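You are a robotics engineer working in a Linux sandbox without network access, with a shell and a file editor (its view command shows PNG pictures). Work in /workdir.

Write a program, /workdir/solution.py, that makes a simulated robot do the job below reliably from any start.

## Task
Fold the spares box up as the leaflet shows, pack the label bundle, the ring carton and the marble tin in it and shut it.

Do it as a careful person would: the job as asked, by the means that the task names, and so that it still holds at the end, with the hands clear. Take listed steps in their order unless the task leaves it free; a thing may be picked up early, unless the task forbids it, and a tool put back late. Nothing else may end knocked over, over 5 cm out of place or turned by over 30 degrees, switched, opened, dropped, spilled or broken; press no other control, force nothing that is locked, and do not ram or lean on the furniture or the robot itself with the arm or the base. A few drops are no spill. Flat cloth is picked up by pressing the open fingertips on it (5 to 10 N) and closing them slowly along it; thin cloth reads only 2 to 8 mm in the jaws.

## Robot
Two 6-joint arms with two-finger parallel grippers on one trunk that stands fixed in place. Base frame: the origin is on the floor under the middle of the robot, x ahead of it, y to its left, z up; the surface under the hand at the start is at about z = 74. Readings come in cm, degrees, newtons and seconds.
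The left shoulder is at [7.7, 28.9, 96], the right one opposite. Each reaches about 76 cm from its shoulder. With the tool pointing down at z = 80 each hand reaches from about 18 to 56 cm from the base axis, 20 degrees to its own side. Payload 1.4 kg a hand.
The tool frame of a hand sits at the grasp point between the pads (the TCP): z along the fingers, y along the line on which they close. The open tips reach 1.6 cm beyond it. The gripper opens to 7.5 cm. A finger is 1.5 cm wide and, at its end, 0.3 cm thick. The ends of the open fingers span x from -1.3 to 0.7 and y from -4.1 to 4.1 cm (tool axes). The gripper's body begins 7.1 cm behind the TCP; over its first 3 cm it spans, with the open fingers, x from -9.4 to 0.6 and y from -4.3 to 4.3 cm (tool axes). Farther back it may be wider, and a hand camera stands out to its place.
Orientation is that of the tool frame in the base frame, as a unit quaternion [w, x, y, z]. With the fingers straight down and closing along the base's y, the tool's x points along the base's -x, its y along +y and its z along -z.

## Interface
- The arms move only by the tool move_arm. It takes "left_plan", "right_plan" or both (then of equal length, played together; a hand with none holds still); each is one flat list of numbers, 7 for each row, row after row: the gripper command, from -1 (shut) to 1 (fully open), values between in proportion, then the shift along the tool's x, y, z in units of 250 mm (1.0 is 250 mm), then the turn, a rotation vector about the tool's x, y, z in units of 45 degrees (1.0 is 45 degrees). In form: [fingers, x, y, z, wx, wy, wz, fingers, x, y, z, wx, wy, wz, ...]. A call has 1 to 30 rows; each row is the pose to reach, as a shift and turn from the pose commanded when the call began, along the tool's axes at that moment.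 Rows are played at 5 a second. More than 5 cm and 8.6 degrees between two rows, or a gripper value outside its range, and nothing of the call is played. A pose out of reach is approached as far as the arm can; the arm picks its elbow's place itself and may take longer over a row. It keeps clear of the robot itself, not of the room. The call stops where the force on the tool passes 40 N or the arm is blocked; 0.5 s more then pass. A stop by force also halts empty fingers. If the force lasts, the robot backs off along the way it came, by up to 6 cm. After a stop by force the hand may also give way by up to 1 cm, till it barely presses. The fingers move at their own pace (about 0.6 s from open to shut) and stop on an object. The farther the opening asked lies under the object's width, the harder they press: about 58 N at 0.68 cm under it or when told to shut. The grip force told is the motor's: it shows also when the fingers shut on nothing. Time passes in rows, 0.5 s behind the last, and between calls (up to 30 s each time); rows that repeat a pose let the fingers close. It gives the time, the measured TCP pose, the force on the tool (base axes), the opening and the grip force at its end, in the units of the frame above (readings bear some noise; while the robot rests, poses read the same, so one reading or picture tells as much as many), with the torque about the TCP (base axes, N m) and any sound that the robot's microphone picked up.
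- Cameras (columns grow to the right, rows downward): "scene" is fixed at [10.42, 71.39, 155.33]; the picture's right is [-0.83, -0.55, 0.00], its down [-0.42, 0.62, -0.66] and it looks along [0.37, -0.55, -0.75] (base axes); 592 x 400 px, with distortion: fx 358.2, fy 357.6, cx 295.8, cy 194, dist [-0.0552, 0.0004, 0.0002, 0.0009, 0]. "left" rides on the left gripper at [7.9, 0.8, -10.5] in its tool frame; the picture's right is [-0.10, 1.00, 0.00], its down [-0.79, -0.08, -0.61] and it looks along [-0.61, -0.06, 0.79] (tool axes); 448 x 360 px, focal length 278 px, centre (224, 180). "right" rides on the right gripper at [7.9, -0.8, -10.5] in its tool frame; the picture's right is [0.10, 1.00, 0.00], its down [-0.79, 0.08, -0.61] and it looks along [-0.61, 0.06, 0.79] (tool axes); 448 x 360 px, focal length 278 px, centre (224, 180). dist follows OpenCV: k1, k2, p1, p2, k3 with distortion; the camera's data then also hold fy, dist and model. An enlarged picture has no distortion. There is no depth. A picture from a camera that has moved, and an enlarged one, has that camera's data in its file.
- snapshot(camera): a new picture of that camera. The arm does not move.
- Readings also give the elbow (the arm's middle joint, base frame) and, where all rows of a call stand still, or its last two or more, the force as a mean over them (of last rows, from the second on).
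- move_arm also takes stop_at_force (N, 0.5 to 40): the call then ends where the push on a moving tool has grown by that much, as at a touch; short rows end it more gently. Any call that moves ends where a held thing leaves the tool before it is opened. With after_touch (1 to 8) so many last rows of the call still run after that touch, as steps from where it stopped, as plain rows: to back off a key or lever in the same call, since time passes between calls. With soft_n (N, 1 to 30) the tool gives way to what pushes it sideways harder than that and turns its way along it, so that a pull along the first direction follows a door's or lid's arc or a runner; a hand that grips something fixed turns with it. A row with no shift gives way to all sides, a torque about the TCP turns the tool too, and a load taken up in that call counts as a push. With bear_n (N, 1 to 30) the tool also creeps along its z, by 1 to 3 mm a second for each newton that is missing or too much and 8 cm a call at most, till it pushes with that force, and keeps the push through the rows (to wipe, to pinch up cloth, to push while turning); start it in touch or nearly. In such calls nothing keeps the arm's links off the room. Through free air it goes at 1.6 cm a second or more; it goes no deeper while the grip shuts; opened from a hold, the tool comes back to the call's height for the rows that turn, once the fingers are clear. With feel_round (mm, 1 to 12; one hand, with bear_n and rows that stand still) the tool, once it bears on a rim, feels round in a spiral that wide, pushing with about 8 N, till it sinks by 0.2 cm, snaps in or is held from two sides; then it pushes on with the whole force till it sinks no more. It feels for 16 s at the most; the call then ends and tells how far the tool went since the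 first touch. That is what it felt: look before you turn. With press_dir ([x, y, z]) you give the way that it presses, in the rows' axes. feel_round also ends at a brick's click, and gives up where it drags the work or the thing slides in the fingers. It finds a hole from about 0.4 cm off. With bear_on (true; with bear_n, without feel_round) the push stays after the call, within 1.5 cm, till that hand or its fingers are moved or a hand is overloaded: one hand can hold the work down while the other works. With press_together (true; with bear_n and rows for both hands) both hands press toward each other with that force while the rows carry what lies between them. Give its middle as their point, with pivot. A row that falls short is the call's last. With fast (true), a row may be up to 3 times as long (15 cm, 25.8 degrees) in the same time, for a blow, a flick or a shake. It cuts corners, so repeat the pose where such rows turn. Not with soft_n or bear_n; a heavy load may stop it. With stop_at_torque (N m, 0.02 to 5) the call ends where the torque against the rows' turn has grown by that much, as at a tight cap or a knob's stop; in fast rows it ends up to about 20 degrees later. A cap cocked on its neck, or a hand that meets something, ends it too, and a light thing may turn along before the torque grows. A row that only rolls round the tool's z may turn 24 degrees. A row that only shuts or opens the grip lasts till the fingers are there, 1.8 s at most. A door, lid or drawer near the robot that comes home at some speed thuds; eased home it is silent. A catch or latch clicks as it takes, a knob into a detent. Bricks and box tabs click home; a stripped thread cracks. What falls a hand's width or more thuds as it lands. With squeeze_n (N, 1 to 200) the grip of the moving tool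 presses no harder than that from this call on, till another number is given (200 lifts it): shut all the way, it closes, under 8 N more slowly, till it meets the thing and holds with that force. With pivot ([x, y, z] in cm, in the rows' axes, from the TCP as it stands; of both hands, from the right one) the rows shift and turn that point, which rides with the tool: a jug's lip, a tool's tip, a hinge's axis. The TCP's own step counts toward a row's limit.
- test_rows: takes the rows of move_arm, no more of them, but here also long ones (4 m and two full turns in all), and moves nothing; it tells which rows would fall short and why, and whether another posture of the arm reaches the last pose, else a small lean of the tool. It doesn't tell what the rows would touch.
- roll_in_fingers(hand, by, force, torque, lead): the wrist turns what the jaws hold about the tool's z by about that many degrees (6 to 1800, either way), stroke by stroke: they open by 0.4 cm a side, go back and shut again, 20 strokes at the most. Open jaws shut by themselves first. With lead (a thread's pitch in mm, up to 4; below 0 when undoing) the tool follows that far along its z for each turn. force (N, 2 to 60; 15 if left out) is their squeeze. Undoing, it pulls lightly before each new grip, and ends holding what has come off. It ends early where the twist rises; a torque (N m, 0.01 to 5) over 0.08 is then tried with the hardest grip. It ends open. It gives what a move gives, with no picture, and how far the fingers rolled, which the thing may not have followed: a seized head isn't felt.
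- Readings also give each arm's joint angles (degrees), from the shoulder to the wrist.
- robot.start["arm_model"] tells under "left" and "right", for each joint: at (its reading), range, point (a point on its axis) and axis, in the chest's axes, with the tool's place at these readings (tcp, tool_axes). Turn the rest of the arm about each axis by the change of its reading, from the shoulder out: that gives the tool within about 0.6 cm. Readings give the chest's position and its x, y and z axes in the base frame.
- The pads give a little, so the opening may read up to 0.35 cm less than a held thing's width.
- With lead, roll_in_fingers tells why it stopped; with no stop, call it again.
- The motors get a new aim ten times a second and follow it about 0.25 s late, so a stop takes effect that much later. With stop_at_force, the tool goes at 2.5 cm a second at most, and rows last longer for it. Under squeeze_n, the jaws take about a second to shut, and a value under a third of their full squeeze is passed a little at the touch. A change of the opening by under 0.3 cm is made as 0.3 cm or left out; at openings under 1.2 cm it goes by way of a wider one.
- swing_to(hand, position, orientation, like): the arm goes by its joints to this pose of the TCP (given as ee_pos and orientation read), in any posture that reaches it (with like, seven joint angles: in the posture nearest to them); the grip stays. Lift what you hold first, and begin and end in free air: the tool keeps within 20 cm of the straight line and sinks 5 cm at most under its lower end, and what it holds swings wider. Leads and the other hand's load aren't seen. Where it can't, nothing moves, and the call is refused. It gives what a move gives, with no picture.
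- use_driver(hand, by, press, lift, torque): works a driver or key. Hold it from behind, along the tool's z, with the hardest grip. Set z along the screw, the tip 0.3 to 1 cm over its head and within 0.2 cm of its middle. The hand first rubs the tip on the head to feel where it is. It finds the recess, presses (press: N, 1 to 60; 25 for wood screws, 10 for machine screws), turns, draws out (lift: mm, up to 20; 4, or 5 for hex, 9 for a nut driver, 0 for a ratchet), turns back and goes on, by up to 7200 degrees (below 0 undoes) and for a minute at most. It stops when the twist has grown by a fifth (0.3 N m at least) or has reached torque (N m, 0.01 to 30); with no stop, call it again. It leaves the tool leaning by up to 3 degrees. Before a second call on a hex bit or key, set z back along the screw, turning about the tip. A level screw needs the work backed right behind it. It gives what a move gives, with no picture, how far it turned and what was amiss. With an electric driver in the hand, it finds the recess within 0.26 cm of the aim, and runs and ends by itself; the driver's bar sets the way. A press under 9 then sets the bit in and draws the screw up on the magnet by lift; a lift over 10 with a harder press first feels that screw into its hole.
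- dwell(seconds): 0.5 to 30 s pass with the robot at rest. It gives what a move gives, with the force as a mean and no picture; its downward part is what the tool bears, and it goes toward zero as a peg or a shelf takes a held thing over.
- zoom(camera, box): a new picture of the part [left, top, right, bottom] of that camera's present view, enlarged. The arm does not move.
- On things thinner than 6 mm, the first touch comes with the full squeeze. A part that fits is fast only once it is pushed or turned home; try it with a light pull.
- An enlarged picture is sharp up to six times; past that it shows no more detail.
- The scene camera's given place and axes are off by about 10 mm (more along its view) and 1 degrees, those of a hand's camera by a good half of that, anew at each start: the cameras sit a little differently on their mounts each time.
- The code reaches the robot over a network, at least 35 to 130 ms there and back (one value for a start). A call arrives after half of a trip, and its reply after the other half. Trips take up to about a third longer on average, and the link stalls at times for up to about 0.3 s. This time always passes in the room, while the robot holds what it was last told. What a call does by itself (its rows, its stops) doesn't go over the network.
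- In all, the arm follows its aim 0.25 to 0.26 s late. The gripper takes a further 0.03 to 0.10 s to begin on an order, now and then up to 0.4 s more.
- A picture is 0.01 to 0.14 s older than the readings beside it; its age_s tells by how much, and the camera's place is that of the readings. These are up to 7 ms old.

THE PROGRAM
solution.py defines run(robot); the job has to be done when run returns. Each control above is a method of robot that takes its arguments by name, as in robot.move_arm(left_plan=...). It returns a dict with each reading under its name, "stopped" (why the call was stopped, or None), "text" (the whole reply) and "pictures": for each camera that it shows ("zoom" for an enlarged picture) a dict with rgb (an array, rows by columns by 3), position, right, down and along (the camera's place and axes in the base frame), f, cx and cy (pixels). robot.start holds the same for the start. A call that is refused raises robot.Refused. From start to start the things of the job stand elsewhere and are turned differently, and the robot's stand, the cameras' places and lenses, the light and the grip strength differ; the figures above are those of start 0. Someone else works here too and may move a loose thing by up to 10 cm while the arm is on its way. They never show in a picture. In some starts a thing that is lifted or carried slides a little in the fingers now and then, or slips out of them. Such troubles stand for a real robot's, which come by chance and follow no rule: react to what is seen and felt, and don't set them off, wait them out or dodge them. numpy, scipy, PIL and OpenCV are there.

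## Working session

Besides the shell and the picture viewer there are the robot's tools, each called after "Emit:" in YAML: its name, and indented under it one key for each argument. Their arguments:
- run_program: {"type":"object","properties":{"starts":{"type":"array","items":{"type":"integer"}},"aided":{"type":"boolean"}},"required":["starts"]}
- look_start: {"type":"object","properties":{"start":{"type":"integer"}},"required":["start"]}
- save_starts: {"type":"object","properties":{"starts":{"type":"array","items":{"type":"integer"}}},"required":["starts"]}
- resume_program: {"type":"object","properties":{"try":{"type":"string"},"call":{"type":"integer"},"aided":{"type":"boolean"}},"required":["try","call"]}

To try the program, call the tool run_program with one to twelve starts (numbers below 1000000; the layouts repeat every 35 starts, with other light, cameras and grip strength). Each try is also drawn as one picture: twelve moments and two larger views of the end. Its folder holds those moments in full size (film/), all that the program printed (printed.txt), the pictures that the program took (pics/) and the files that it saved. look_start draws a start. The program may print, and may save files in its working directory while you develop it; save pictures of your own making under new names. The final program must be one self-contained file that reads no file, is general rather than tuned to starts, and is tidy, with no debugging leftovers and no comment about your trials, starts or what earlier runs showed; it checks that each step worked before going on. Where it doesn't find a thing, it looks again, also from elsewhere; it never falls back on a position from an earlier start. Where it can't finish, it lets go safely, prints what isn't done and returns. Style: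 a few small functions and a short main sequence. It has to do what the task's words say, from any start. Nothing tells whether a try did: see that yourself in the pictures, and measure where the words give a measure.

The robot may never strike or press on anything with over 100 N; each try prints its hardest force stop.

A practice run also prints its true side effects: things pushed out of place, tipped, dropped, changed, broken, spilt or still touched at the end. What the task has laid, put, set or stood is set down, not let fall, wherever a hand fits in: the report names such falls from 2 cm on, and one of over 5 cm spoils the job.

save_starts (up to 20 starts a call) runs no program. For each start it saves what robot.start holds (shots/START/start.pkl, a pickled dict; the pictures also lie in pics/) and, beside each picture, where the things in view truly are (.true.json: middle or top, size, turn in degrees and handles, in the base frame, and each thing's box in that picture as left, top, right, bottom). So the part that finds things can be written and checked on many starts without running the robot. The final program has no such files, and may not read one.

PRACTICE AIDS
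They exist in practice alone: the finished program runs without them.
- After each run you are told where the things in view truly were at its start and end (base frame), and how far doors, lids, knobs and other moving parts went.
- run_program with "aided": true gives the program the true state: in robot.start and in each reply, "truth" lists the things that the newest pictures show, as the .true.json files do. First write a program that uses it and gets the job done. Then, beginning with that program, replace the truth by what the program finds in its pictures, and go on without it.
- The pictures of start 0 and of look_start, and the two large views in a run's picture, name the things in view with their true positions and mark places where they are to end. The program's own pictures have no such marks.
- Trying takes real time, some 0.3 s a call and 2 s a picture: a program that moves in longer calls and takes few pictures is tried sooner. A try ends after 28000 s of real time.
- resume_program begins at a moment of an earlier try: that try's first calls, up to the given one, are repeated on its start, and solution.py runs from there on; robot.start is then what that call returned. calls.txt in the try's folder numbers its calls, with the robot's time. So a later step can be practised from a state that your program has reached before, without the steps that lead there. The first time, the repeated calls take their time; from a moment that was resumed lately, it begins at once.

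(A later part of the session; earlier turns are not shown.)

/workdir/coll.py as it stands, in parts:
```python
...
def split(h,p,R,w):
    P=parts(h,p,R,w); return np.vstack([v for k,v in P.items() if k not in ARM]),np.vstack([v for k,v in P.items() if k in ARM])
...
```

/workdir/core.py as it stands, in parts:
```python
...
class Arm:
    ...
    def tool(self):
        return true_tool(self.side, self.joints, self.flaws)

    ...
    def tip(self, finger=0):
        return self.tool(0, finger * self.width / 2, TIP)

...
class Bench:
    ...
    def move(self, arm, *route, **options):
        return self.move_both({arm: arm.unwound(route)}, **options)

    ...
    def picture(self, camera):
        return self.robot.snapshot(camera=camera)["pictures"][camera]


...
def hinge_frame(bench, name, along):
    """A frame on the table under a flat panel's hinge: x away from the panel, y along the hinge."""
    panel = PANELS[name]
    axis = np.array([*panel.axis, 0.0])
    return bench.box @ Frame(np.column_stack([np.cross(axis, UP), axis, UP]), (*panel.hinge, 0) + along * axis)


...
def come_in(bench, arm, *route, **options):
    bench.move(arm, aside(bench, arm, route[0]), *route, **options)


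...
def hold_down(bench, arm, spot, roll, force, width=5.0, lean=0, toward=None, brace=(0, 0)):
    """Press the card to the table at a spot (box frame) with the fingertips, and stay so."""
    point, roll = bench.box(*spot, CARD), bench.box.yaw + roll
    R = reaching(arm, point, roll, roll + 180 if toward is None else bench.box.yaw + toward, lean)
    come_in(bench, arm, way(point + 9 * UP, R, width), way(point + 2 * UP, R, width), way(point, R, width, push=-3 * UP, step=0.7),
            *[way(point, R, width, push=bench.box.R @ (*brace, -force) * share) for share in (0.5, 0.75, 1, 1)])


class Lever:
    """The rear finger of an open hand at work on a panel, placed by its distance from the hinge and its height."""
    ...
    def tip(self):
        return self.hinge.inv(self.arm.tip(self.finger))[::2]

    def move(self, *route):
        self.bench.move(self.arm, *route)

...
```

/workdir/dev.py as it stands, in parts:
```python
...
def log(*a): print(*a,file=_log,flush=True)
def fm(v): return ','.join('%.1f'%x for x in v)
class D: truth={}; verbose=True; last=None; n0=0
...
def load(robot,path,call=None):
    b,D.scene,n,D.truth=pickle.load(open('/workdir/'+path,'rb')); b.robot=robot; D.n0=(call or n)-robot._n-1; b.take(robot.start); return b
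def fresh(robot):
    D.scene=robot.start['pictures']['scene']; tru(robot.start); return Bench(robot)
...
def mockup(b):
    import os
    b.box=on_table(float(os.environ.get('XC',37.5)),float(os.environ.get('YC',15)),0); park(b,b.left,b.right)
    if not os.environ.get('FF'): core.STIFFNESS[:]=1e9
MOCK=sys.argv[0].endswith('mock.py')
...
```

```bash
cd /workdir; cat parts/2_vis.py parts/4_cal.py
```

```text
# ---------------------------------------------------------------- the box's shape

CARD = 0.27
Panel = namedtuple("Panel", "parent hinge axis corners")


def both(corners):
    """Complete the corners of a panel that is symmetric about the box's middle line."""
    return corners + [(-x, y) for x, y in reversed(corners)]


def box_panels():
    """The blank's panels in flat box coordinates, each after its parent; -1 is the near side."""
    panels = {
        "floor": Panel(None, (0, 0), (1, 0), both([(10.15, -7.9), (10.15, 7.9)])),
        "front": Panel("floor", (0, -7.9), (-1, 0), both([(10.2, -13.23), (10.2, -7.9)])),
        "top": Panel("front", (0, -13.23), (-1, 0), both([(9.95, -13.92), (9.95, -13.23)])),
        "inner": Panel("top", (0, -13.92), (-1, 0), both(
            [(3.9, -19.1), (4.1, -19.4), (7.1, -19.4), (7.3, -19.1), (9.7, -19.1), (9.93, -13.92)])),
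        "back": Panel("floor", (0, 7.9), (1, 0), both([(10.1, 7.9), (10.1, 13.19)])),
        "lid": Panel("back", (0, 13.19), (1, 0), both([(9.7, 13.19), (9.7, 27.92)])),
        "flap": Panel("lid", (0, 27.92), (1, 0), both([(9.3, 27.92), (8.3, 32.35)])),
    }
    ear = [(10.4, 7.57), (15.3, 7.57), (15.3, 11.5), (14.3, 13.45), (10.4, 13.45)]
    wing = [(9.7, 13.7), (11.3, 14.6), (12.8, 16.3), (14.15, 18.6), (14.15, 25.4), (9.7, 27.2)]
    for s in (-1, 1):
        side = [(10.15, -7.57), (15.45, -7.57), (15.45, 7.57), (10.15, 7.57)]
        panels["side", s] = Panel("floor", (s * 10.15, 0), (0, -s), [(s * x, y) for x, y in side][::s])
        panels["wing", s] = Panel("lid", (s * 9.7, 0), (0, -s), [(s * x, y) for x, y in wing][::s])
        for e in (-1, 1):
            panels["ear", s, e] = Panel(("side", s), (0, e * 7.57), (e, 0), [(s * x, e * y) for x, y in ear][::s * e])
    return panels


PANELS = box_panels()


def folded(angles):
    """For each panel, the frame that takes its flat coordinates to where these hinge angles put it."""
    frames = {None: Frame()}
    for name, panel in PANELS.items():
        R, pivot = turn(angles.get(name, 0) * np.array([*panel.axis, 0.0])), np.array([*panel.hinge, CARD / 2])
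        frames[name] = frames[panel.parent] @ Frame(R, pivot - R @ pivot)
    return frames


def within(points, corners, margin=0.0):
    """Which flat points lie in a panel, taken as convex and grown by a margin."""
    hull = cv2.convexHull(np.float32(corners))[:, 0]
    sides = np.roll(hull, -1, axis=0) - hull
    outward = np.c_[sides[:, 1], -sides[:, 0]] / np.linalg.norm(sides, axis=1)[:, None]
    return np.all(points[:, :2] @ outward.T - (hull * outward).sum(1) < margin, axis=1)


def cut_edges(step=0.5):
    """Points along the blank's cut edges: their panels' numbers, flat places and outward normals."""
    found = []
    for number, (name, panel) in enumerate(PANELS.items()):
        corners = np.array(panel.corners)
        for a, b in zip(corners, np.roll(corners, -1, axis=0)):
            length = np.linalg.norm(b - a)
            count, normal = round(length / step), np.array([b[1] - a[1], a[0] - b[0]]) / length
            found += [(number, *(a + (b - a) * (k + 0.5) / count), 0, *normal, 0) for k in range(count if length > 0.5 else 0)]
    found = np.array(found)
    beyond = found[:, 1:4] + 0.05 * found[:, 4:]
    found = found[~np.any([within(beyond, panel.corners) & (found[:, 0] != number)
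                           for number, panel in enumerate(PANELS.values())], axis=0)]
    return found[:, 0].astype(int), found[:, 1:4] + CARD / 2 * UP, found[:, 4:]


EDGE_PANEL, EDGE_POINT, EDGE_NORMAL = cut_edges()


def place_points(frames, owners, points):
    names = list(PANELS)
    R, t = np.array([frames[name].R for name in names]), np.array([frames[name].t for name in names])
    return np.einsum("nij,nj->ni", R[owners], points) + t[owners]


def first_panel(frames, eye, points, margin=0.0):
    """For rays from the eye through points: the nearest panel met (-1 for none) and where (1 is at the point)."""
    nearest, depth = np.full(len(points), -1), np.full(len(points), np.inf)
    for number, (name, panel) in enumerate(PANELS.items()):
        start, rays = frames[name].inv(eye), (points - eye) @ frames[name].R
        share = (CARD / 2 - start[2]) / np.where(abs(rays[:, 2]) < 1e-6, 1e-6, rays[:, 2])
        met = (share > 0) & (share < depth) & within(start + share[:, None] * rays, panel.corners, margin)
        nearest[met], depth[met] = number, share[met]
    return nearest, depth


# ---------------------------------------------------------------- pictures

def stated_camera(picture):
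    return Frame(np.column_stack([picture["right"], picture["down"], picture["along"]]), picture["position"])


def pixels(picture, points):
    """Where points, given in the camera's frame, show in its picture."""
    x, y = (points[..., k] / np.maximum(points[..., 2], 0.1) for k in (0, 1))
    if "dist" in picture:
        k1, k2, p1, p2, k3 = picture["dist"]
        r = np.minimum(x * x + y * y, 2)
        gain = 1 + r * (k1 + r * (k2 + r * k3))
        x, y = x * gain + 2 * p1 * x * y + p2 * (r + 2 * x * x), y * gain + p1 * (r + 2 * y * y) + 2 * p2 * x * y
    return np.stack([picture["f"] * x + picture["cx"], picture.get("fy", picture["f"]) * y + picture["cy"]], -1)


def sample(image, at, border=cv2.BORDER_CONSTANT):
    at = at.astype(np.float32)
    return cv2.remap(image, at[..., 0], at[..., 1], cv2.INTER_LINEAR, borderMode=border)


def shades(picture):
    """The picture's log brightness, and where it is brown as card and table are, not grey as the robot is."""
    rgb = cv2.GaussianBlur(picture["rgb"].astype(np.float32), (0, 0), 0.8) + 4
    brown = (rgb[..., 0] - rgb[..., 2]) / (rgb[..., 0] + rgb[..., 2]) > 0.13
    return np.log(rgb[..., 0] + rgb[..., 1]), cv2.erode(brown.astype(np.float32), np.ones((3, 3)))


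def slopes(light, brown, blur, floor):
    """The direction in which the brightness grows, weakened where it hardly changes."""
    slope = np.dstack(np.gradient(cv2.GaussianBlur(light, (0, 0), blur)))
    return (slope * (brown / (np.linalg.norm(slope, axis=-1) + floor))[..., None]).astype(np.float32)


def rim(frames, eye):
    """The cut edges that the eye sees against the table: their panels, flat points and flat outward normals."""
    eyes = np.array([frames[name].inv(eye) for name in PANELS])[EDGE_PANEL] - EDGE_POINT
    facing = np.sign(eyes[:, 2]) * np.where((eyes * EDGE_NORMAL).sum(1) > 0, -1, 1)
    points = EDGE_POINT + np.outer(facing, UP) * CARD / 2
    free = first_panel(frames, eye, place_points(frames, EDGE_PANEL, EDGE_POINT + 0.45 * EDGE_NORMAL))[0] < 0
    return EDGE_PANEL[free], points[free], EDGE_NORMAL[free]


def search_blank(picture, camera):
    """The place of the flat blank that fits the picture best, and how well (0 to 1)."""
    scale, half = 1.5, 57
    x, y = np.meshgrid(np.arange(-10, 100, 1 / scale), np.arange(-45, 75, 1 / scale), indexing="ij")
    at = pixels(picture, camera.inv(np.dstack([x, y, np.full_like(x, TABLE)])))
    light, brown = shades(picture)
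    slope = slopes(sample(light, at, cv2.BORDER_REPLICATE), sample(brown, at), 0.8, 0.06)
    _, points, normals = rim(folded({}), 100 * UP)
    found = []
    for yaw in range(-180, 180, 3):
        stencil, R = np.zeros((2 * half + 1, 2 * half + 1, 2), np.float32), turn(yaw * UP)
        cells = np.round(points @ R.T * scale).astype(int) + half
        np.add.at(stencil, (cells[:, 0], cells[:, 1]), -(normals @ R.T)[:, :2])
        score = sum(cv2.filter2D(slope[..., k], -1, stencil[..., k], borderType=cv2.BORDER_CONSTANT) for k in (0, 1))
        found.append((score.max() / len(points), x.flat[score.argmax()], y.flat[score.argmax()], yaw))
    score, *place = max(found)
    return on_table(*place), score


def nudged(frame, change):
    return Frame(turn(change[3:6]) @ frame.R, frame.t + change[:3])


def in_picture(picture, camera, frames, edges):
    """Pixels of edge points and the outward normals there."""
    owners, points, normals = edges
    at, on, out = (pixels(picture, camera.inv(place_points(frames, owners, points + 0.1 * shift)))
                   for shift in (0, np.cross(UP, normals), normals))
    across = (on - at)[:, ::-1] * (1, -1)
    across /= np.linalg.norm(across, axis=1, keepdims=True) + 1e-9
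    return at, across * np.sign(((out - at) * across).sum(1))[:, None]


def edge_offsets(light, brown, at, across, reach):
    """How far along each normal the picture falls from bright to dark, and where it clearly does."""
    steps = np.arange(-reach - 2, reach + 2.1, 0.5)
    lines = at[:, None] + steps[:, None] * across[:, None]
    values, usable, steps = sample(light, lines), sample(brown, lines) > 0.9, steps[2:-2]
    fall = np.where(usable[:, :-4] & usable[:, 4:], values[:, :-4] - values[:, 4:], 0)
    best = (fall * (1 - 0.5 * (steps / (reach + 1)) ** 2))[:, 1:-1].argmax(1) + 1
    a, b, c = (fall[np.arange(len(best)), best + k] for k in (-1, 0, 1))
    return steps[best] + 0.25 * np.clip((a - c) / np.minimum(a - 2 * b + c, -1e-6), -2, 2), (b > 0.07) & (a > 0) & (c > 0)


def aim_camera(picture, camera, sweep=10):
    """Turn a roughly known camera (box frame) till the flat blank's outline lies on the picture's edges."""
    slope = slopes(*shades(picture), 3, 0.02)[..., ::-1].copy()
    frames = folded({})
    edges = [part[::2] for part in rim(frames, camera.t)]
    swings = [(i, j) for i in range(-sweep, sweep + 1) for j in range(-sweep, sweep + 1)]
    found = []
    for twist in range(-8, 9, 2):
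        R = camera.R @ turn([(i, j, twist) for i, j in swings])
        across = in_picture(picture, Frame(camera.R @ turn(twist * UP), camera.t), frames, edges)[1]
        score = -(sample(slope, pixels(picture, (edges[1] - camera.t) @ R)) * across).sum((1, 2))
        found.append((score.max(), R[score.argmax()]))
    return Frame(max(found, key=lambda item: item[0])[1], camera.t)


def fit_edges(picture, model, spread, reaches):
    """Fit the numbers that model turns into (camera in the box frame, panel frames) to the picture's edges.

    They are expected near zero, within spread. Gives them, their information matrix and the matched points' panels.
    """
    light, brown = shades(picture)
    x, prior = np.zeros(len(spread)), np.diag(1.0 / np.square(spread))
    for reach in reaches:
        camera, frames = model(x)
        edges = rim(frames, camera.t)
        at, across = in_picture(picture, camera, frames, edges)
        offset, clear = edge_offsets(light, brown, at, across, reach)
        owners, points, target, across = edges[0][clear], edges[1][clear], ((at * across).sum(1) + offset)[clear], across[clear]

        def miss(x):
            camera, frames = model(x)
            return (pixels(picture, camera.inv(place_points(frames, owners, points))) * across).sum(1) - target

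        error = miss(x)
        slope = np.array([(miss(x + 0.01 * step) - error) / 0.01 for step in np.eye(len(x))]).T
        change = np.zeros(len(x))
        for _ in range(5):
            weight = 0.25 / (1 + ((error + slope @ change) / (reach / 3)) ** 2) ** 2
            information = (slope.T * weight) @ slope
            change = -np.linalg.solve(information + prior, (slope.T * weight) @ error + prior @ x)
        x = x + change
    return x, information, owners[abs(miss(x)) < 1.5]


def fingertip_pixels(pictures):
    """Where the two open fingertips show: they stay grey while the brown ground behind them changes."""
    rgb = np.array([picture["rgb"] for picture in pictures], np.float32)
    tint = cv2.GaussianBlur(np.percentile(rgb[..., 0] - rgb[..., 2], 70, axis=0), (0, 0), 0.7)
    tips = []
    for columns in (slice(85, 205), slice(240, 360)):
        part = tint[95:215, columns]
        grey = part < (np.median(part[:15]) + np.percentile(part, 3)) / 2.4
        labels = cv2.connectedComponents(grey.astype(np.uint8))[1]
        rows, cols = np.nonzero(labels == np.bincount(labels[-1][labels[-1] > 0]).argmax())
        tips.append((cols[rows < rows.min() + 5].mean() + columns.start, rows.min() + 95))
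    return np.array(tips)


# ---------------------------------------------------------------- finding the blank and gauging the arms

FINGERTIPS = np.array([[0.55, -3.97, 1.4], [0.55, 3.97, 1.4]])
PARKED = {"left": (31, 39, 91), "right": (31, -34, 91)}
GAUGE_VIEWS = {
    "left": [(50, 22, 81, 165, 30, -100), (33, 32, 81, 140, 35, 110), (31, 35, 84, 100, 25, -40), (31, 7, 84, 85, 30, -70),
             (32, -2, 84, 125, 25, 40), (30, 15, 81, 200, 35, -140), (35, 18, 81, 245, 25, 60), (44, 35, 87, 270, 15, 110)],
    "right": [(49, -16, 88, 245, 25, 100), (42, 1, 82, 295, 25, 130), (30, -5, 80, 320, 35, 110), (29, -8, 83, 275, 25, 70),
              (36, -13, 83, 225, 25, 60), (34, 2, 82, 240, 30, 0), (40, 14, 80, 220, 30, 100), (31, 9, 85, 155, 10, 40)],
}


def park(bench, *arms):
    """Take the hands up and then back to their own sides."""
    routes = {}
    for arm in arms:
        tool, place = arm.goal.tool, np.array(PARKED[arm.side])
        routes[arm] = [way(np.r_[tool(0, 0, TIP)[:2], max(tool.t[2], 86)], tool.R, arm.goal.width),
                       way(place, pointing(bearing(place - SHOULDER[arm.side]) + 180), step=3)]
    bench.move_both(routes)


def sight(bench, arm, picture, sweep):
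    """Where the picture of the flat blank puts the arm's camera in the box frame, and how firmly; None if unclear."""
    rough, frames = aim_camera(picture, bench.box.inv @ arm.camera, sweep), folded({})
    x, information, matched = fit_edges(picture, lambda x: (nudged(rough, x), frames), [2] * 3 + [4] * 3, (14, 8, 5, 3, 3))
    if len(matched) < 60:
        return None
    doubt = np.linalg.inv(information + 1e-3 * np.eye(6)) + np.diag([0.08] * 3 + [0.15] * 3) ** 2
    return arm.joints, nudged(rough, x), np.linalg.cholesky(np.linalg.inv(doubt)).T


def solve_flaws(bench, arm, sights, pictures, box_spread):
    """Fit the arm's flaws and the box's place to these sights; gives the number of sights that agree."""
    tips = fingertip_pixels(pictures) if len(pictures) > 5 else None
    spread = np.r_[FLAW_SPREAD, box_spread * np.array([1, 1, 2])]

    def box_at(x):
        return on_table(*(bench.box.t[:2] + x[16:18]), bench.box.yaw + x[18])

    def misses(x):
        mount, parts = nudged(arm.mount, x[6:12]), []
        for joints, seen, weight in sights:
            camera = box_at(x).inv @ true_tool(arm.side, joints, x) @ mount
            parts.append(weight @ np.r_[camera.t - seen.t, turned(camera.R @ seen.R.T)])
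        if tips is not None:
            parts.append(1.5 * (pixels(pictures[0], mount.inv(FINGERTIPS)) - tips).ravel())
        return np.concatenate(parts + [x / spread])

    x = np.r_[arm.flaws, 0, 0, 0]
    for loss in ("soft_l1", "cauchy"):
        x = least_squares(misses, x, loss=loss, f_scale=1.5, x_scale=spread, ftol=1e-3).x
    agreeing = np.sum(np.abs(misses(x)[:6 * len(sights)]).reshape(-1, 6).max(1) < 4)
    arm.flaws, bench.box = x[:16], box_at(x)
    arm.goal = arm.goal._replace(tool=arm.tool)
    return agreeing


def gauge(bench, arm, box_spread):
    """Look at the flat blank from many sides to learn where the hand truly is."""
    sights, pictures = [], []
    for view in GAUGE_VIEWS[arm.side]:
        bench.move(arm, way(np.array(view[:3]), pointing(*view[3:])))
        pictures.append(bench.picture(arm.side))
        seen = sight(bench, arm, pictures[-1], 10 if len(sights) < 3 else 5)
        if seen:
            sights.append(seen)
            agreeing = solve_flaws(bench, arm, sights, pictures, box_spread)
    if len(sights) < 5 or agreeing < 5:
        raise Stuck(f"the {arm.side} hand's camera doesn't make out the blank")


def reaching(arm, point, roll=None, toward=None, least=0, margin=22):
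    """An orientation with the least lean at which the arm reaches the point in comfort."""
    outward = bearing(point - SHOULDER[arm.side])
    for lean in range(least, 50, 3):
        R = pointing(outward + 180 if roll is None else roll, lean, outward if toward is None else toward)
        if joints_for(arm.side, Frame(t=-arm.flaws[12:15]) @ way(point, R).tool)[2] > LOWEST[2] + margin:
            break
    return R


def view_blank(bench, arm, box_spread=2.5):
    """Look down on the flat blank; tells whether it lies about where expected."""
    point = bench.box(-3, 9, 17) if arm.side == "left" else bench.box(-3, -15, 15)
    point[0] = max(point[0], 31)
    bench.move(arm, way(point, reaching(arm, point, margin=35), step=3))
    picture = bench.picture(arm.side)
    seen = sight(bench, arm, picture, 10)
    return seen is not None and solve_flaws(bench, arm, [seen], [picture], box_spread) == 1


def find_blank(bench):
    pictures = bench.robot.start["pictures"]
    for attempt in range(3):
        guesses = [search_blank(picture, stated_camera(picture)) for picture in pictures.values()]
        for bench.box, score in sorted(guesses, key=lambda guess: -guess[1]):
            if score > 0.3 and abs(bench.box.yaw) < 70 and view_blank(bench, bench.left):
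                return
        bench.move(bench.left, way(np.array([34 + 5 * attempt, 26 - 12 * attempt, 96]), pointing(180)))
        pictures = {camera: bench.picture(camera) for camera in ("scene", "left")}
    raise Stuck("the box's blank wasn't found")


def slide(bench, spots, target, press=7):
    """Slide the card to a new place under the shut fingers, which press on spots of it (box frame)."""
    places = [bench.box.toward(target, share) for share in np.linspace(0, 1, 6)]

    def at(arm, box, height, push=(0, 0, 0), step=1.0):
        return way(box(*spots[arm], height), reaching(arm, box(*spots[arm], 4)), 0, 0, push, step)

    bench.move_both({arm: [at(arm, places[0], 8, step=3), at(arm, places[0], 2, step=2), at(arm, places[0], 0, -4 * UP, 0.7)]
                     for arm in spots})
    routes = {}
    for arm, spot in spots.items():
        level, shift = arm.tip()[2] - TABLE, target(*spot, 0) - bench.box(*spot, 0)
        push = press * (0.6 * shift / max(np.linalg.norm(shift), 1.0) - UP)
        routes[arm] = [at(arm, places[0], level, -press * UP)] + [at(arm, box, level, push) for box in places + places[-1:] * 2]
    bench.move_both(routes, in_step=True)
    bench.move_both({arm: [Way(arm.tool, 0, -2 * UP, 1), Way(Frame(t=8 * UP) @ arm.tool, 0, np.zeros(3), 2)] for arm in spots})
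    bench.box = target


def lay_out(bench, target):
    """Bring the flat blank to where both hands can work on it."""
    for attempt in range(4):
        if np.linalg.norm((bench.box.t - target.t) * (1, 0.5, 0)) < 0.8 and abs(bench.box.yaw - target.yaw) < 2.5:
            return
        if attempt == 0:
            park(bench, bench.left)
            view_blank(bench, bench.right, 0.1)
        slide(bench, {arm: (np.clip(1.2 * (32 - bench.box(0, y, 0)[0]), 0, 7.5), y)
                      for arm, y in ((bench.left, 18), (bench.right, -16.3))}, target)
        park(bench, bench.right)
        if not view_blank(bench, bench.left):
            raise Stuck("the blank was lost from sight")
```

```bash
cd /workdir; cat dev.py; cat last.sh build.sh mock.py; cat mont.py; ls runs | tail -5; ls runs/075_start17
```

```text
import sys,pickle,numpy as np,cv2,traceback,time
import core; from core import *
np.set_printoptions(precision=2,suppress=True,linewidth=200)
_log=open('log.txt','w')
def log(*a): print(*a,file=_log,flush=True)
def fm(v): return ','.join('%.1f'%x for x in v)
class D: truth={}; verbose=True; last=None; n0=0
def short(n): return ''.join(w[0] for w in n.split())+('d' if n=='lid' else '')
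def tru(r):
    T={t['name'].replace('spares box ',''):t for t in r.get('truth',[])}
    if T: D.now=T; D.truth.update(T)
def angs():
    x=D.now.get('spares box'); s=f"[{fm(x['centre'][:2])} {x['yaw']:g}{' T%g'%x['tilt'] if x['tilt'] else ''}] " if x else ''
    ch=[]
    for n,t in D.now.items():
        if 'now' in t and abs(t['now']-D.shown.get(n,0))>0.9: ch.append(short(n)+'=%.0f'%t['now']); D.shown[n]=t['now']
    if s==D.shown.get(0): s=''
    elif s: D.shown[0]=s
    return s+' '.join(ch)
D.shown={}; D.now={}
_take=Bench.take; _mb=Bench.move_both; _pic=Bench.picture; _wait=Bench.wait
def ideal(a):
    j=joints_for(a.side,a.goal.tool); return j-bent(j,a.flaws)
def take(b,r):
    tru(r); D.last=r; _take(b,r)
    for l in r['text'].split('\n'):
        if any(w in l.lower() for w in ('click','thud','sound','crack','heard')): log('SOUND',l[:150])
    if MOCK:
        for a in (b.left,b.right): a.joints=ideal(a)
    return r
def caller():
    f=sys._getframe(2)
    while f.f_code.co_name=='move': f=f.f_back
    return f.f_code.co_name[:9]
def mb(b,routes,**k):
    try: told=_mb(b,routes,**k)
    except Stuck as e: log('STUCK',str(e)[:200],[l[-110:] for l in D.last['text'].split('\n') if 'short' in l]); why(b,routes); raise
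    if D.verbose and b.box is not None:
        log(D.n0+b.robot._n,caller(),*[f"{a.side[0]} {fm(b.box.inv(a.tip()))} e{fm(b.box.R.T@(a.tip()-a.goal.tool(0,0,TIP)))} F{','.join('%.0f'%v for v in b.box.R.T@a.force)} w{a.width:.1f}" for a in routes],angs())
    return told
D.rows={}; _plan=Arm.plan
def plan(a,rows): D.rows[a.side]=rows; return _plan(a,rows)
Arm.plan=plan
def why(b,routes):
    import re,coll; m=re.search(r'\(row (\d+): the arm would meet',D.last['text'])
    if not m: return
    P={a.side:(D.rows[a.side][int(m.group(1))-1] if a in routes else D.rows[a.side][-1])[0] for a in (b.left,b.right)}
    log('model gap',coll.dist(*[coll.parts(h,P[h].t,P[h].R,7.5) for h in P]),*[h[0]+' '+fm(P[h].t)+' j'+fm(joints_for(h,P[h])) for h in P])
def pic(b,c):
    r=b.robot.snapshot(camera=c); tru(r); p=r['pictures'][c]
    D.pics.append(dict(cam=c,pic=p,camera=getattr(b,c).camera if c!='scene' else None,box=b.box,angles=dict(b.angles),truth=dict(D.now),n=D.n0+b.robot._n,hands={a.side:(a.tool,a.width) for a in (b.left,b.right)}))
    x=angs()
    if x and D.verbose: log('  pic',x)
    return p
def wait(b,s):
    r=_wait(b,s)
    if D.verbose: log('wait',angs())
    return r
D.pics=[]
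Bench.take=take; Bench.move_both=mb; Bench.picture=pic; Bench.wait=wait
def see(b,tag='',c=(0,0,3),r=20):
    p=D.scene; Y=stated_camera(p).inv(b.box(*c)); u,v=pixels(p,Y); w=p['f']*r/Y[2]
    x=b.robot.zoom(camera='scene',box=[int(max(0,u-w)),int(max(0,v-w*.67)),int(min(592,u+w)),int(min(400,v+w*.67))]); tru(x)
    if not MOCK: D.pics.append(dict(cam='zoom',pic=x['pictures']['zoom'],box=b.box,angles=dict(b.angles),truth=dict(D.truth),n=D.n0+b.robot._n,hands={a.side:(a.tool,a.width) for a in (b.left,b.right)}))
    log('see',tag,angs())
def state(tag=''): log(tag,{short(n):round(t['now']) for n,t in D.truth.items() if abs(t.get('now',0))>.9})
def save(b,tag):
    r=b.robot; b.robot=None; n=D.n0+r._n; pickle.dump((b,D.scene,n,D.truth),open(f'ck_{tag}.pkl','wb')); b.robot=r; log('CK',tag,n)
def load(robot,path,call=None):
    b,D.scene,n,D.truth=pickle.load(open('/workdir/'+path,'rb')); b.robot=robot; D.n0=(call or n)-robot._n-1; b.take(robot.start); return b
def fresh(robot):
    D.scene=robot.start['pictures']['scene']; tru(robot.start); return Bench(robot)
def truebox(b):
    t=D.truth['spares box']; return on_table(*t['centre'][:2],t['yaw'])
def guard(f):
    def run(robot):
        try: f(robot)
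        except Exception: log(*[f'{f.name}:{f.lineno}' for f in traceback.extract_tb(sys.exc_info()[2])][1:],repr(sys.exc_info()[1])[:200])
        pickle.dump(D.pics,open('pics.pkl','wb'))
    return run
def mockup(b):
    import os
    b.box=on_table(float(os.environ.get('XC',37.5)),float(os.environ.get('YC',15)),0); park(b,b.left,b.right)
    if not os.environ.get('FF'): core.STIFFNESS[:]=1e9
MOCK=sys.argv[0].endswith('mock.py')

NAMES={'front wall':'front','wall top':'top','inner wall':'inner','back wall':'back','lid':'lid'}
def tname(n):
    w=n.split(); sg=-1 if 'left' in w else 1
    if 'side' in w: return ('side',sg)
    if 'ear' in w: return ('ear',sg,-1 if 'front' in w else 1)
    if 'wing' in w: return ('wing',sg)
    if 'flap' in w: return 'flap'
    return NAMES.get(n)
def tangles(T=None): return {tname(n):t['now'] for n,t in (T or D.truth).items() if 'now' in t and tname(n)}
def cheat(b,tag=''):
    if MOCK: return
    see(b,tag)
    if not hasattr(b,'off'): b.off=b.box@truebox(b).inv; log('off',fm(b.box.t-truebox(b).t),b.box.yaw-truebox(b).yaw)
    b.box=b.off@truebox(b); b.angles=tangles()
d=$(ls -d /workdir/runs/* | tail -1); cat $d/log.txt
if [ -n "$1" ]; then python3 /workdir/mont.py $1 $2 $(ls $d/pics/*.png | grep -v '/000_' | tail -n ${3:-12}); fi
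cd /workdir; cat parts/*.py > core.py
"""kinematic stand-in for the robot: checks reach, row sizes, hand-hand, hand-chest and hand-table clearance"""
import sys,pickle,json,os,glob,importlib.util,numpy as np
from scipy.spatial.transform import Rotation as Rot
sys.path.insert(0,'/workdir')
from kin import *; import coll
class Refused(Exception): pass
class Mock:
    Refused=Refused
    def __init__(s,n,start=None):
        s.start=start or pickle.load(open(f'/workdir/shots/{n}/start.pkl','rb')); s.pics=pickle.load(open(f'/workdir/shots/{n}/start.pkl','rb'))['pictures']
        T={}
        for f in glob.glob(f'/workdir/shots/{n}/pics/*.true.json'):
            t=json.load(open(f)); T.update({x['name']:x for x in (t if isinstance(t,list) else t['things'])})
        s.start['truth']=list(T.values()); s._n=0; s.P={}; s.w={}
        for h in BASE:
            q=s.start[h+'_orientation']; s.P[h]=(np.array(s.start[h+'_ee_pos']),Rot.from_quat([*q[1:],q[0]]).as_matrix()); s.w[h]=s.start[h+'_gripper_width']
    def reply(s):
        r={k:v for k,v in s.start.items()}; r['text']=''; r['stopped']=None
        for h in BASE:
            q=Rot.from_matrix(s.P[h][1]).as_quat(); r[h+'_ee_pos']=list(s.P[h][0]); r[h+'_orientation']=[q[3],*q[:3]]; r[h+'_gripper_width']=s.w[h]
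        return r
    def move_arm(s,left_plan=None,right_plan=None,**kw):
        s._n+=1; pl={h:np.reshape(v,(-1,7)) for h,v in (('left',left_plan),('right',right_plan)) if v is not None}
        P0=dict(s.P); bad={}
        def note(k,v,*a):
            if k not in bad or v<bad[k][0]: bad[k]=(round(float(v),1),*a)
        n=len(next(iter(pl.values())))
        for i in range(n):
            for h,v in pl.items():
                p0,R0=P0[h]; p=p0+R0@v[i,1:4]*25; R=R0@Rot.from_rotvec(v[i,4:]*np.pi/4).as_matrix()
                if np.linalg.norm(p-s.P[h][0])>5.001 or np.degrees(Rot.from_matrix(s.P[h][1].T@R).magnitude())>8.6: note('STEP '+h,-1,i)
                s.P[h]=(p,R); s.w[h]=(v[i,0]+1)*3.75
                m=margin(h,p,R)
                if m<2: note('limit '+h,m,i,np.round(p,0),None if ik(h,p,R) is None else ik(h,p,R).round())
            if i%2 and i<n-1: continue
            A={h:coll.parts(h,*s.P[h],s.w[h]) for h in BASE}
            d=coll.dist(A['left'],A['right'],bool(os.environ.get('FF')))
            if d[0]<float(os.environ.get("GAP",1.2)): note('hands',d[0],i,*d[1:])
            for h in pl:
                for k,X in A[h].items():
                    if k[0]!='f' or k=='fore':
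                        if X[:,2].min()<75.5 and not os.environ.get("FF"): note('table '+h,X[:,2].min()-74,i,k)
                    Y=X[(abs(X[:,1])<42)&(X[:,2]>83)&(X[:,2]<93)]
                    if len(Y) and Y[:,0].min()<16.2 and k!='fore': note('chest '+h,Y[:,0].min(),i,k,Y[Y[:,0].argmin()].round())
        for k,v in bad.items(): print('call',s._n,k,*v)
        return s.reply()
    def snapshot(s,camera): s._n+=1; r=s.reply(); r['pictures']={camera:s.pics[camera]}; return r
    def zoom(s,camera,box): return s.snapshot(camera)
    def dwell(s,seconds): s._n+=1; return s.reply()
if __name__=='__main__':
    os.makedirs('/workdir/tmp',exist_ok=True); os.chdir('/workdir/tmp')
    for n in sys.argv[1:]:
        sp=importlib.util.spec_from_file_location('solution','/workdir/solution.py'); m=importlib.util.module_from_spec(sp); sp.loader.exec_module(m)
        r=Mock(int(n)); m.run(r); print('start',n,'calls',r._n)
import sys, cv2, numpy as np, glob, os
# usage: mont.py cols height files...
cols=int(sys.argv[1]); H=int(sys.argv[2]); fs=sys.argv[3:]
ims=[]
for f in fs:
    i=cv2.imread(f); i=cv2.resize(i,(int(i.shape[1]*H/i.shape[0]),H),interpolation=cv2.INTER_AREA if i.shape[0]>H else cv2.INTER_CUBIC)
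    cv2.putText(i,os.path.basename(f)[:-4],(3,14),0,0.5,(0,255,0),1); ims.append(i)
W=max(i.shape[1] for i in ims)
ims=[np.pad(i,((0,0),(0,W-i.shape[1]),(0,0))) for i in ims]
while len(ims)%cols: ims.append(np.zeros_like(ims[0]))
cv2.imwrite('/workdir/my/a.png',np.vstack([np.hstack(ims[k:k+cols]) for k in range(0,len(ims),cols)]))
071_start17
072_start17
073_start17
074_start17
075_start17
calls.txt
ck_wings.pkl
film
film.png
log.txt
pics
pics.pkl
printed.txt
solution.py
```

```bash
cd /workdir; head -20 runs/073_start17/log.txt; echo; head -14 runs/075_start17/log.txt; echo; head -22 runs/072_start17/log.txt; cat plan.py t9.py coll.py
```

```text
236 fold_lid_ l -11.3,22.6,10.0 e-0.1,0.1,-0.2 F2,0,0 w2.9 [37.9,4.6 1] wt=90 fw=90 iw=89 lf=100 rfe=90 lbe=82 ls=89 rlw=100
237 come_in r -0.2,18.8,-0.1 e-1.2,-0.2,-0.4 F-2,-8,18 w0.0 [37.9,4.7 1] rbe=84 rs=89
238 come_in l -11.5,22.4,3.4 e-0.8,-0.1,-0.4 F-1,-2,1 w5.0 
239 pry l -12.7,22.5,0.2 e-1.1,0.0,-0.3 F-1,-1,13 w7.5 
240 pry l -10.0,22.9,0.5 e0.2,0.4,0.1 F-10,1,2 w7.5 [38.0,4.8 0] 
241 pry l -1.5,22.8,5.1 e8.3,0.3,3.3 F1,1,-1 w7.5 [38.4,5.0 0] 
242 pry l -1.9,22.7,4.9 e0.3,0.2,-0.1 F-2,1,0 w7.5 
243 pry l -11.9,22.5,2.9 e-0.3,-0.0,-0.2 F2,-1,-1 w7.5 
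244 pry l -12.6,22.7,0.2 e-1.1,0.2,-0.3 F-0,0,9 w7.5 
245 pry l -8.9,22.9,0.7 e1.2,0.4,0.3 F-8,1,1 w7.5 [38.8,5.1 -1] llw=1
246 pry l -0.4,22.8,5.3 e8.3,0.3,3.4 F1,0,-1 w7.5 [38.9,5.1 -1] llw=0
247 pry l -0.7,22.6,5.0 e0.4,0.1,-0.0 F-2,0,0 w7.5 
248 pry l -10.5,22.5,3.2 e-0.2,-0.0,-0.0 F2,-1,-1 w7.5 
249 pry l -11.1,22.7,0.2 e-0.9,0.2,-0.3 F1,2,9 w7.5 
250 pry l -8.1,22.8,0.5 e0.9,0.3,0.1 F-9,0,3 w7.5 [39.2,5.1 -2] 
251 pry l -7.8,22.8,1.6 e0.0,0.3,-0.2 F-8,2,-5 w7.5 [39.2,5.2 -2] llw=15
252 pry l 0.7,22.7,5.8 e8.0,0.2,3.2 F1,-0,-3 w7.5 [39.3,5.2 -2] llw=0
253 pry l 0.3,22.7,5.0 e0.3,0.2,-0.1 F-2,1,0 w7.5 
254 pry l -9.8,22.5,3.0 e-0.4,0.0,-0.2 F2,-1,-1 w7.5 
255 fold l -2.3,22.5,5.2 e4.0,0.0,1.5 F0,1,-1 w3.0 

236 fold_lid_ l -11.2,22.2,10.0 e-0.0,0.1,-0.2 F1,-1,0 w2.9 [37.9,4.6 1] wt=90 fw=90 lf=100 lbe=82 ls=89 rlw=100 rs=89 rbe=84
238 come_in r -0.3,19.2,-0.1 e-1.3,-0.3,-0.4 F3,-6,18 w0.0 
239 come_in l -11.3,22.0,3.6 e-0.7,-0.1,-0.2 F0,-1,2 w5.0 
240 pry l -12.5,21.1,0.9 e-1.0,-1.0,0.4 F-2,-2,8 w7.5 lf=113
241 pry l -9.8,21.9,0.7 e0.5,-0.3,0.2 F-12,-3,6 w7.5 [37.9,5.2 -1] lf=117
242 pry l -0.3,24.0,5.2 e9.2,1.9,3.2 F1,1,-2 w7.5 [38.2,5.5 -2] lf=100
243 pry l -0.7,22.3,4.9 e0.3,0.1,-0.1 F-3,-0,1 w7.5 
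244 pry l -11.5,21.9,3.0 e-0.3,-0.2,-0.1 F2,-1,-0 w7.5 
245 pry l -12.0,21.9,0.5 e-0.8,-0.2,-0.0 F-1,2,9 w7.5 
246 pry l -10.9,22.1,0.3 e-1.1,0.0,0.1 F-16,2,13 w7.5 [38.0,5.6 -3] 
247 pry l -2.2,23.6,5.0 e8.5,1.5,3.1 F-0,0,-2 w7.5 [38.0,5.7 -4] 
248 pry l -2.6,22.3,4.9 e0.3,0.2,-0.1 F-2,0,0 w7.5 
249 pry l -12.7,22.0,2.9 e-0.3,-0.1,-0.2 F2,1,-2 w7.5 
250 pry l -13.2,21.8,0.5 e-0.8,-0.3,-0.0 F-1,3,11 w7.5 

184 come_in l 6.5,20.5,-0.1 e-0.5,0.0,-0.4 F1,-0,20 w0.0 [37.7,4.0 0] wt=90 rbe=84 fw=90 iw=89 lbe=82 rs=89
185 come_in r -11.0,19.2,3.4 e-0.4,-0.2,-0.4 F-1,1,2 w5.0 ls=89
186 pry r -11.7,18.8,0.7 e-0.2,-0.6,0.3 F0,-4,10 w7.5 
187 pry r -9.8,18.5,0.7 e0.4,-0.8,-0.0 F-10,-1,6 w7.5 
188 pry r -2.9,18.5,4.0 e6.7,-0.8,1.9 F2,3,-2 w7.5 
189 pry r 2.9,17.7,3.4 e5.9,-1.6,0.4 F-3,-5,1 w7.5 
190 pry r -0.4,15.2,0.8 e-2.4,-4.2,-4.2 F-2,-3,-1 w7.5 
191 pry r -8.7,19.4,1.4 e1.4,0.1,0.6 F4,6,1 w7.5 
192 fold r -3.9,19.4,4.9 e3.1,-0.1,1.3 F-2,0,-1 w3.0 
193 fold r -4.0,18.8,2.5 e0.6,-0.6,-0.6 F-0,0,1 w3.0 
194 fold r -4.0,19.5,1.1 e-0.1,0.1,0.2 F-1,-2,3 w2.2 
195 fold r -4.0,19.4,1.1 e-0.0,-0.0,0.1 F-0,-1,5 w2.2 
wait 
197 fold r -6.5,19.7,3.8 e0.0,0.2,0.1 F0,0,-2 w3.0 
198 let_go l 6.6,20.3,9.8 e0.2,-0.1,0.2 F0,-0,-1 w0.0 r -5.7,-16.5,9.8 e-0.1,0.1,0.1 F2,1,0 w3.0 
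see  
 {'ls': 89, 'fw': 90, 'lbe': 82, 'wt': 90, 'rs': 89, 'lfe': 90, 'iw': 89, 'rbe': 84, 'rfe': 90}
200 fold_lid_ l 11.4,19.2,10.0 e0.2,-0.5,-0.2 F-4,1,0 w3.0 
202 come_in r -4.7,16.5,-0.1 e-0.7,-1.0,-0.4 F-5,-6,21 w0.0 
203 come_in l 10.3,19.8,3.4 e-0.4,0.1,-0.4 F1,-1,1 w5.0 
204 pry l 11.1,19.8,0.1 e-0.4,0.1,-0.4 F-2,-0,6 w7.5 
205 pry l 10.0,19.7,0.1 e-0.2,-0.0,0.0 F9,-1,2 w7.5 
import os,sys,pickle,itertools; os.chdir('/workdir/tmp'); sys.path.insert(0,'/workdir')
sys.argv=['mock.py']; import core,coll,mock; from dev import *; D.verbose=False; K0=core.STIFFNESS.copy()
from scipy.spatial import cKDTree
core.STIFFNESS[:]=1e9
np.set_printoptions(precision=1,suppress=True,linewidth=200)
import dev
class Rec(mock.Mock):
    def move_arm(s,left_plan=None,right_plan=None,**k):
        for h,v in (('left',left_plan),('right',right_plan)):
            if v is None: continue
            p0,R0=s.P[h]
            for r in np.reshape(v,(-1,7)): s.P[h]=(p0+R0@r[1:4]*25,R0@turn(r[4:]*45)); s.w[h]=(r[0]+1)*3.75; s.rows.append((h,*s.P[h],s.w[h]))
        return s.reply()
def cloud(h,p,R,w): return np.vstack(list(coll.parts(h,p,R,w).values()))
def chest(h,p,R,w):
    X=np.vstack([v for k,v in coll.parts(h,p,R,w).items() if k!='fore']); Y=X[(X[:,2]>83)&(X[:,2]<92.5)]; return Y[:,0].min() if len(Y) else 99
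def sweep(op,box,ff=0,zmax=8.5):
    core.STIFFNESS[:]=K0 if ff else 1e9
    r=Rec(13); r.rows=[]; b=Bench(r); b.box=box; park(b,b.left,b.right); r.rows=[]; op(b); k=next(i for i,x in enumerate(r.rows) if (x[1]+TIP*x[2][:,2])[2]<TABLE+zmax); rows=r.rows[k:]
    X=coll.trees([coll.split(*x) for x in rows[::2]])
    w=min(rows,key=lambda x:leeway(x[0],Frame(x[2],x[1]))); T=Frame(w[2],w[1])
    if leeway(w[0],T)<5: print(joints_for(w[0],T).round(),box.inv(w[1]),end='')
    return X,leeway(w[0],T),min(chest(*x) for x in rows),b
def card(angles,box):
    F=folded(angles); P=[]
    for n,p in PANELS.items():
        c=np.array(p.corners); g=np.stack(np.meshgrid(np.arange(c[:,0].min(),c[:,0].max(),.5),np.arange(c[:,1].min(),c[:,1].max(),.5),[CARD/2]),-1).reshape(-1,3); P.append(F[n](g[within(g,p.corners,.01)]))
    P=np.vstack(P); return box(P[P[:,2]>.6])
def best_hold(op,side,xs,ys,rolls,cost,angles,boxes,widths=(5,),n=4,cap=3,force=16):
    S=[sweep(op,B) for B in boxes]; SF=[sweep(op,B,1)[0] for B in boxes]; print('leeway',[round(s[1]) for s in S],'chest',[round(float(s[2]),1) for s in S]); out=[]
    K=[cKDTree(np.vstack([card(a,B) for a in angles]+[np.zeros((1,3))])) for B in boxes]
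    for x,y,roll,w in itertools.product(xs,ys,rolls,widths):
        d=[];L=[]
        for (t,_,_,b),B,k,tf in zip(S,boxes,K,SF):
            arm=getattr(b,side); p=B(x,y,CARD); R=reaching(arm,p,roll+B.yaw,roll+B.yaw+180); T=way(p,R,w).tool; L.append(round(np.degrees(np.arccos(min(1,-R[2,2])))))
            if leeway(side,T)<8 or L[-1]>40: break
            X=cloud(side,T.t,T.R,w)[::3]
            if k.query(X,distance_upper_bound=1)[0].min()<.9 or chest(side,T.t,T.R,w)<16: break
            arm.goal=way(p,R,w,push=-force*UP); arm.joints=joints_for(side,T); arm.command=T; arm.slack[:]=0; C=arm.rows([arm.goal],[1])[-1][0]; Y=coll.split(side,C.t,C.R,w); X=coll.split(side,T.t,T.R,w)
            d.append(min(coll.gap(u,Z) for u,Z in ((t,X),(tf,Y))))
        else: out.append((round(float(min(min(d),cap)-cost(x,y,roll,w,L)),2),round(float(min(d)),1),(x,y),roll,w,L))
    for o in sorted(out,reverse=True)[:n]: print('  ',o)
DY=[0]
def seek_hold(op,side,xr,yr,cost,angles,boxes,force=16,cap=2.5,n=5,N=500,shut=(0,5),brace=(0,0),ok=None):
    S=[sweep(op,B) for B in boxes]; SF=[sweep(op,B,1)[0] for B in boxes]; print('leeway',[round(s[1]) for s in S],'chest',[round(float(s[2]),1) for s in S])
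    K=[cKDTree(np.vstack([card(a,B) for a in angles]+[np.zeros((1,3))])) for B in boxes]; rng=np.random.default_rng(0); seen={}
    def val(c):
        x,y,roll,lean,tw,w=c; d=[]; L=[]
        for (t,_,_,b),B,k,tf in zip(S,boxes,K,SF):
            arm=getattr(b,side); p=B(x,y+DY[0],CARD); R=reaching(arm,p,roll+B.yaw,B.yaw+(roll+180 if w else tw),lean); T=way(p,R,w).tool; L.append(round(np.degrees(np.arccos(min(1,-R[2,2])))))
            if leeway(side,T)<8 or L[-1]>42: return None
            X=coll.split(side,T.t,T.R,w); P=coll.parts(side,T.t,T.R,w)
            if k.query(X[0][::3],distance_upper_bound=1.3)[0].min()<1.1 or chest(side,T.t,T.R,w)<17 or min(P['cam'][:,2].min(),P['body'][:,2].min())<TABLE+3: return None
            if ok and not ok(B.inv(X[0])): return None
            arm.goal=way(p,R,w,push=(*brace,-force)); arm.joints=joints_for(side,T); arm.command=T; arm.slack[:]=0; C=arm.rows([arm.goal],[1])[-1][0]
            if leeway(side,C)<3: return None
            L[-1]=round(np.linalg.norm(C.t-T.t),1)
            d.append(min(coll.gap(t,X),coll.gap(tf,coll.split(side,C.t,C.R,w),arm=True)))
        return round(float(min(min(d),cap)+.05*min(d)-cost(x,y,roll,w,L)),2),round(float(min(d)),1),L
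    for i in range(N):
        good=sorted((v,c) for c,v in seen.items() if v)[::-1][:6]
        if i<N*.45 or not good: c=(rng.integers(xr[0],xr[1]+1),rng.integers(yr[0],yr[1]+1),rng.integers(36)*10,rng.integers(8)*5,rng.integers(36)*10,rng.choice(shut))
        else:
            c=np.array(good[rng.integers(len(good))][1])+rng.integers(-1,2,6)*[1,1,10,5,10,0]; c[:2]=np.clip(c[:2],(xr[0],yr[0]),(xr[1],yr[1])); c[3]=max(c[3],0)
        c=[int(v) for v in c]; c[4]*=(c[5]==0); c=tuple(c)
        if c not in seen: seen[c]=val(c)
    for v,c in sorted((v,c) for c,v in seen.items() if v)[::-1][:n]: print('  ',v,'xy,roll,lean,toward,w',c)
from plan import *
boxes=[on_table(37,1,0),on_table(37.5,5,0)]
A={('side',-1):90,('side',1):90,'front':90,'top':90,'inner':90,**{('ear',s,e):86 for s in(-1,1) for e in (-1,1)}}
k=int(os.environ['K'])
if k==0:
    for al in (21,23):
        op=lambda b:Lever(b,b.left,hinge_frame(b,('wing',-1),al),4.45,-90,3.6,8).loosen().fold(172,1)
        seek_hold(op,'right',(-3,8),(14,19),lambda x,y,r,w,L:0.4*max(max(L),9)+0.1*abs(y-21),[A],boxes,13,N=700,shut=(0,),n=3,brace=(0,2))
else:
    for al in (-3,0):
        op=lambda b:Lever(b,b.left,hinge_frame(b,'flap',al),4.45,-90,5,10).loosen().fold(172,1)
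        seek_hold(op,'right',(-7,2),(17,21),lambda x,y,r,w,L:0.4*max(max(L),9)+0.15*abs(x-al)-0.25*(y-19),[{**A,('wing',-1):100,('wing',1):100}],boxes,15,N=700,shut=(0,),n=3,brace=(0,4))
import numpy as np
from kin import *
from scipy.spatial import cKDTree
def _box(x,y,z,d=0.7):
    g=[np.linspace(a,b,max(2,int((b-a)/d)+2)) for a,b in (x,y,z)]
    return np.stack(np.meshgrid(*g),-1).reshape(-1,3)
def _cyl(a,b,r,d=0.8):
    a,b=np.array(a,float),np.array(b,float); z=(b-a)/np.linalg.norm(b-a); x=np.cross(z,[0.3,0.5,0.81]); x/=np.linalg.norm(x); y=np.cross(z,x)
    t=np.linspace(0,2*np.pi,int(6.3*r/d)+3,endpoint=False); s=np.linspace(0,1,int(np.linalg.norm(b-a)/d)+2)
    return (a+s[:,None,None]*(b-a)+r*(np.cos(t)[None,:,None]*x+np.sin(t)[None,:,None]*y)).reshape(-1,3)
H=[0,1,2.5,4.5,6,7,7.6]; XB=[-.7,-1.9,-3.2,-5,-7,-9.6,-9.6]; TH=[.25,.42,.7,1.5,2.1,2.4,2.4]
def finger(w,s):
    P=[]
    for h in np.linspace(0,7.6,20):
        xs=np.linspace(np.interp(h,H,XB),0.6,int((0.6-np.interp(h,H,XB))/0.5)+2)
        for y in (0,np.interp(h,H,TH)): P+=[(x,s*(w/2+y),1.6-h) for x in xs]
    return np.array(P)
_c={}
def hand(w):
    w=round(w*4)/4
    if w not in _c: _c[w]=dict(fp=finger(w,1),fm=finger(w,-1),body=np.vstack([_box((-9.5,.6),(-4.3,4.3),(-8.7,-7.1)),_box((-9.6,.6),(-2.4-w/2,2.4+w/2),(-7.1,-6)),_cyl((-4.43,0,-8.7),(-4.43,0,-18.5),2.9),_box((-9.5,-7.3),(-1.7,1.7),(-11,-8.7))]),
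        cam=np.vstack([_box((7.2,10.2),(-2,2),(-13.4,-10.4)),_cyl((-1.5,0,-12),(8,0,-12),.5)]))
    return _c[w]
def parts(h,p,R,w):
    out={k:v@R.T+p for k,v in hand(w).items()}
    q=ik(h,p,R)
    if q is not None:
        _,_,ax,pt=fk(h,q); n=-np.cross(ax[1],(pt[4]-pt[3])/L3)
        out['wrist']=np.vstack([_cyl(pt[4]+2*n,pt[4]+8*n,3.1),_cyl(pt[3]-3.5*ax[1],pt[3]+3.5*ax[1],3.3),_cyl(pt[3],pt[4]+5*n,3.2),_cyl(pt[3],pt[3]+3*n,3.2)])
        out['fore']=_cyl(pt[2]+[0,0,2],pt[3],4.4,1.5)
    return out
ARM=('wrist','fore'); PAD=2.0
def dist(A,B,arm=False):
    best=(99,)
    for k,a in A.items():
        t=cKDTree(a)
        for l,b in B.items():
            if arm and not (k in ARM or l in ARM): continue
            d=t.query(b,distance_upper_bound=best[0]+PAD+.1)[0].min()-PAD*(k in ARM or l in ARM)
            if d<best[0]: best=(d,k,l)
    return best
def split(h,p,R,w):
    P=parts(h,p,R,w); return np.vstack([v for k,v in P.items() if k not in ARM]),np.vstack([v for k,v in P.items() if k in ARM])
def trees(L):
    return [cKDTree(np.unique((np.vstack([x[i] for x in L])/.5).round(),axis=0)*.5) for i in (0,1)]
def gap(T,X,top=6,arm=False):
    return min(top,*[T[i].query(X[j][::3],distance_upper_bound=top+PAD)[0].min()-PAD*(i or j) for i in (0,1) for j in (0,1) if i or j or not arm])
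```

```bash
cd /workdir; cat > solution.py <<'E'
import sys; sys.path.insert(0,'/workdir')
from dev import *
@guard
def run(robot):
    if MOCK: b=fresh(robot); mockup(b); D.verbose=False
    else: b=load(robot,'runs/071_start17/ck_shifted.pkl',184); D.now=D.truth
    L = Lever(b, b.left, hinge_frame(b, ('wing',-1), 23), 4.45, -90, 4.5, 10)
    b.move(b.left, L.at(-3, 10, step=3, width=3))
    hold_down(b,b.right,(1, 19.5), 190, 17.5, 0, 38, 80, (-3, 1))
    come_in(b, L.arm, L.at(2 - L.length, 8, step=2.5, width=3), L.at(1 - L.length, 3.5, step=2, width=5))
    at,length=L.at,4.45
    def show(t):
        if MOCK: return
        b.picture('left'); R=b.box.R.T@b.left.tool.R; log('   ',t,'tip',fm(L.tip()),'lean %.1f slant %.1f'%tuple(np.degrees(np.arcsin(R[:2,2]))),'j',fm(b.left.joints))
    L.move(at(-1.1 - length, 1.3), *[at(-1.1 - length, 0, 0, -3, 0.5)] * 2); show('down')
    floor=L.tip()[1]-0.4
    L.move(at(0.2 - length, floor, 6, -3, 0.5)); show('6N')
    L.move(*[at(0.2 - length, floor, 10, -3)] * 2); show('10N')
    u, z = L.tip(); shift=u+length; grip=10; lift=2.7
    def on_edge(angle):
        c, s, up = np.cos(np.radians(angle)), np.sin(np.radians(angle)), np.interp(angle, (0, 2, 12), (-1.5, 1, lift))
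        return at(shift - length * c, z + length * s, grip * c + up * s, up * c - 0.7 * grip * s)
    A=42 * np.linspace(0, 1, 24) ** 1.3
    for st in np.split(A,(2,4,7,10,13,16,19,22)):
        L.move(*map(on_edge,st)); show('%.0f'%st[-1])
        if not MOCK and L.tip()[0]-shift>0: break
E
FF=1 GAP=2.2 YC=4 python3 mock.py 17; cat tmp/log.txt
```

```text
call 8 hands 2.0 1 cam wrist
call 9 hands 1.9 0 cam wrist
call 10 hands 2.0 1 cam wrist
call 11 hands 2.0 2 cam wrist
call 12 hands 2.0 0 cam wrist
call 13 hands 2.1 0 cam wrist
start 17 calls 17
1 park l -6.5,35.0,17.0 e0.0,0.0,0.0 F0,0,-0 w7.5 r -6.5,-38.0,17.0 e0.0,-0.0,0.0 F1,1,-0 w7.5 [37.7,15.2 -9] 
```

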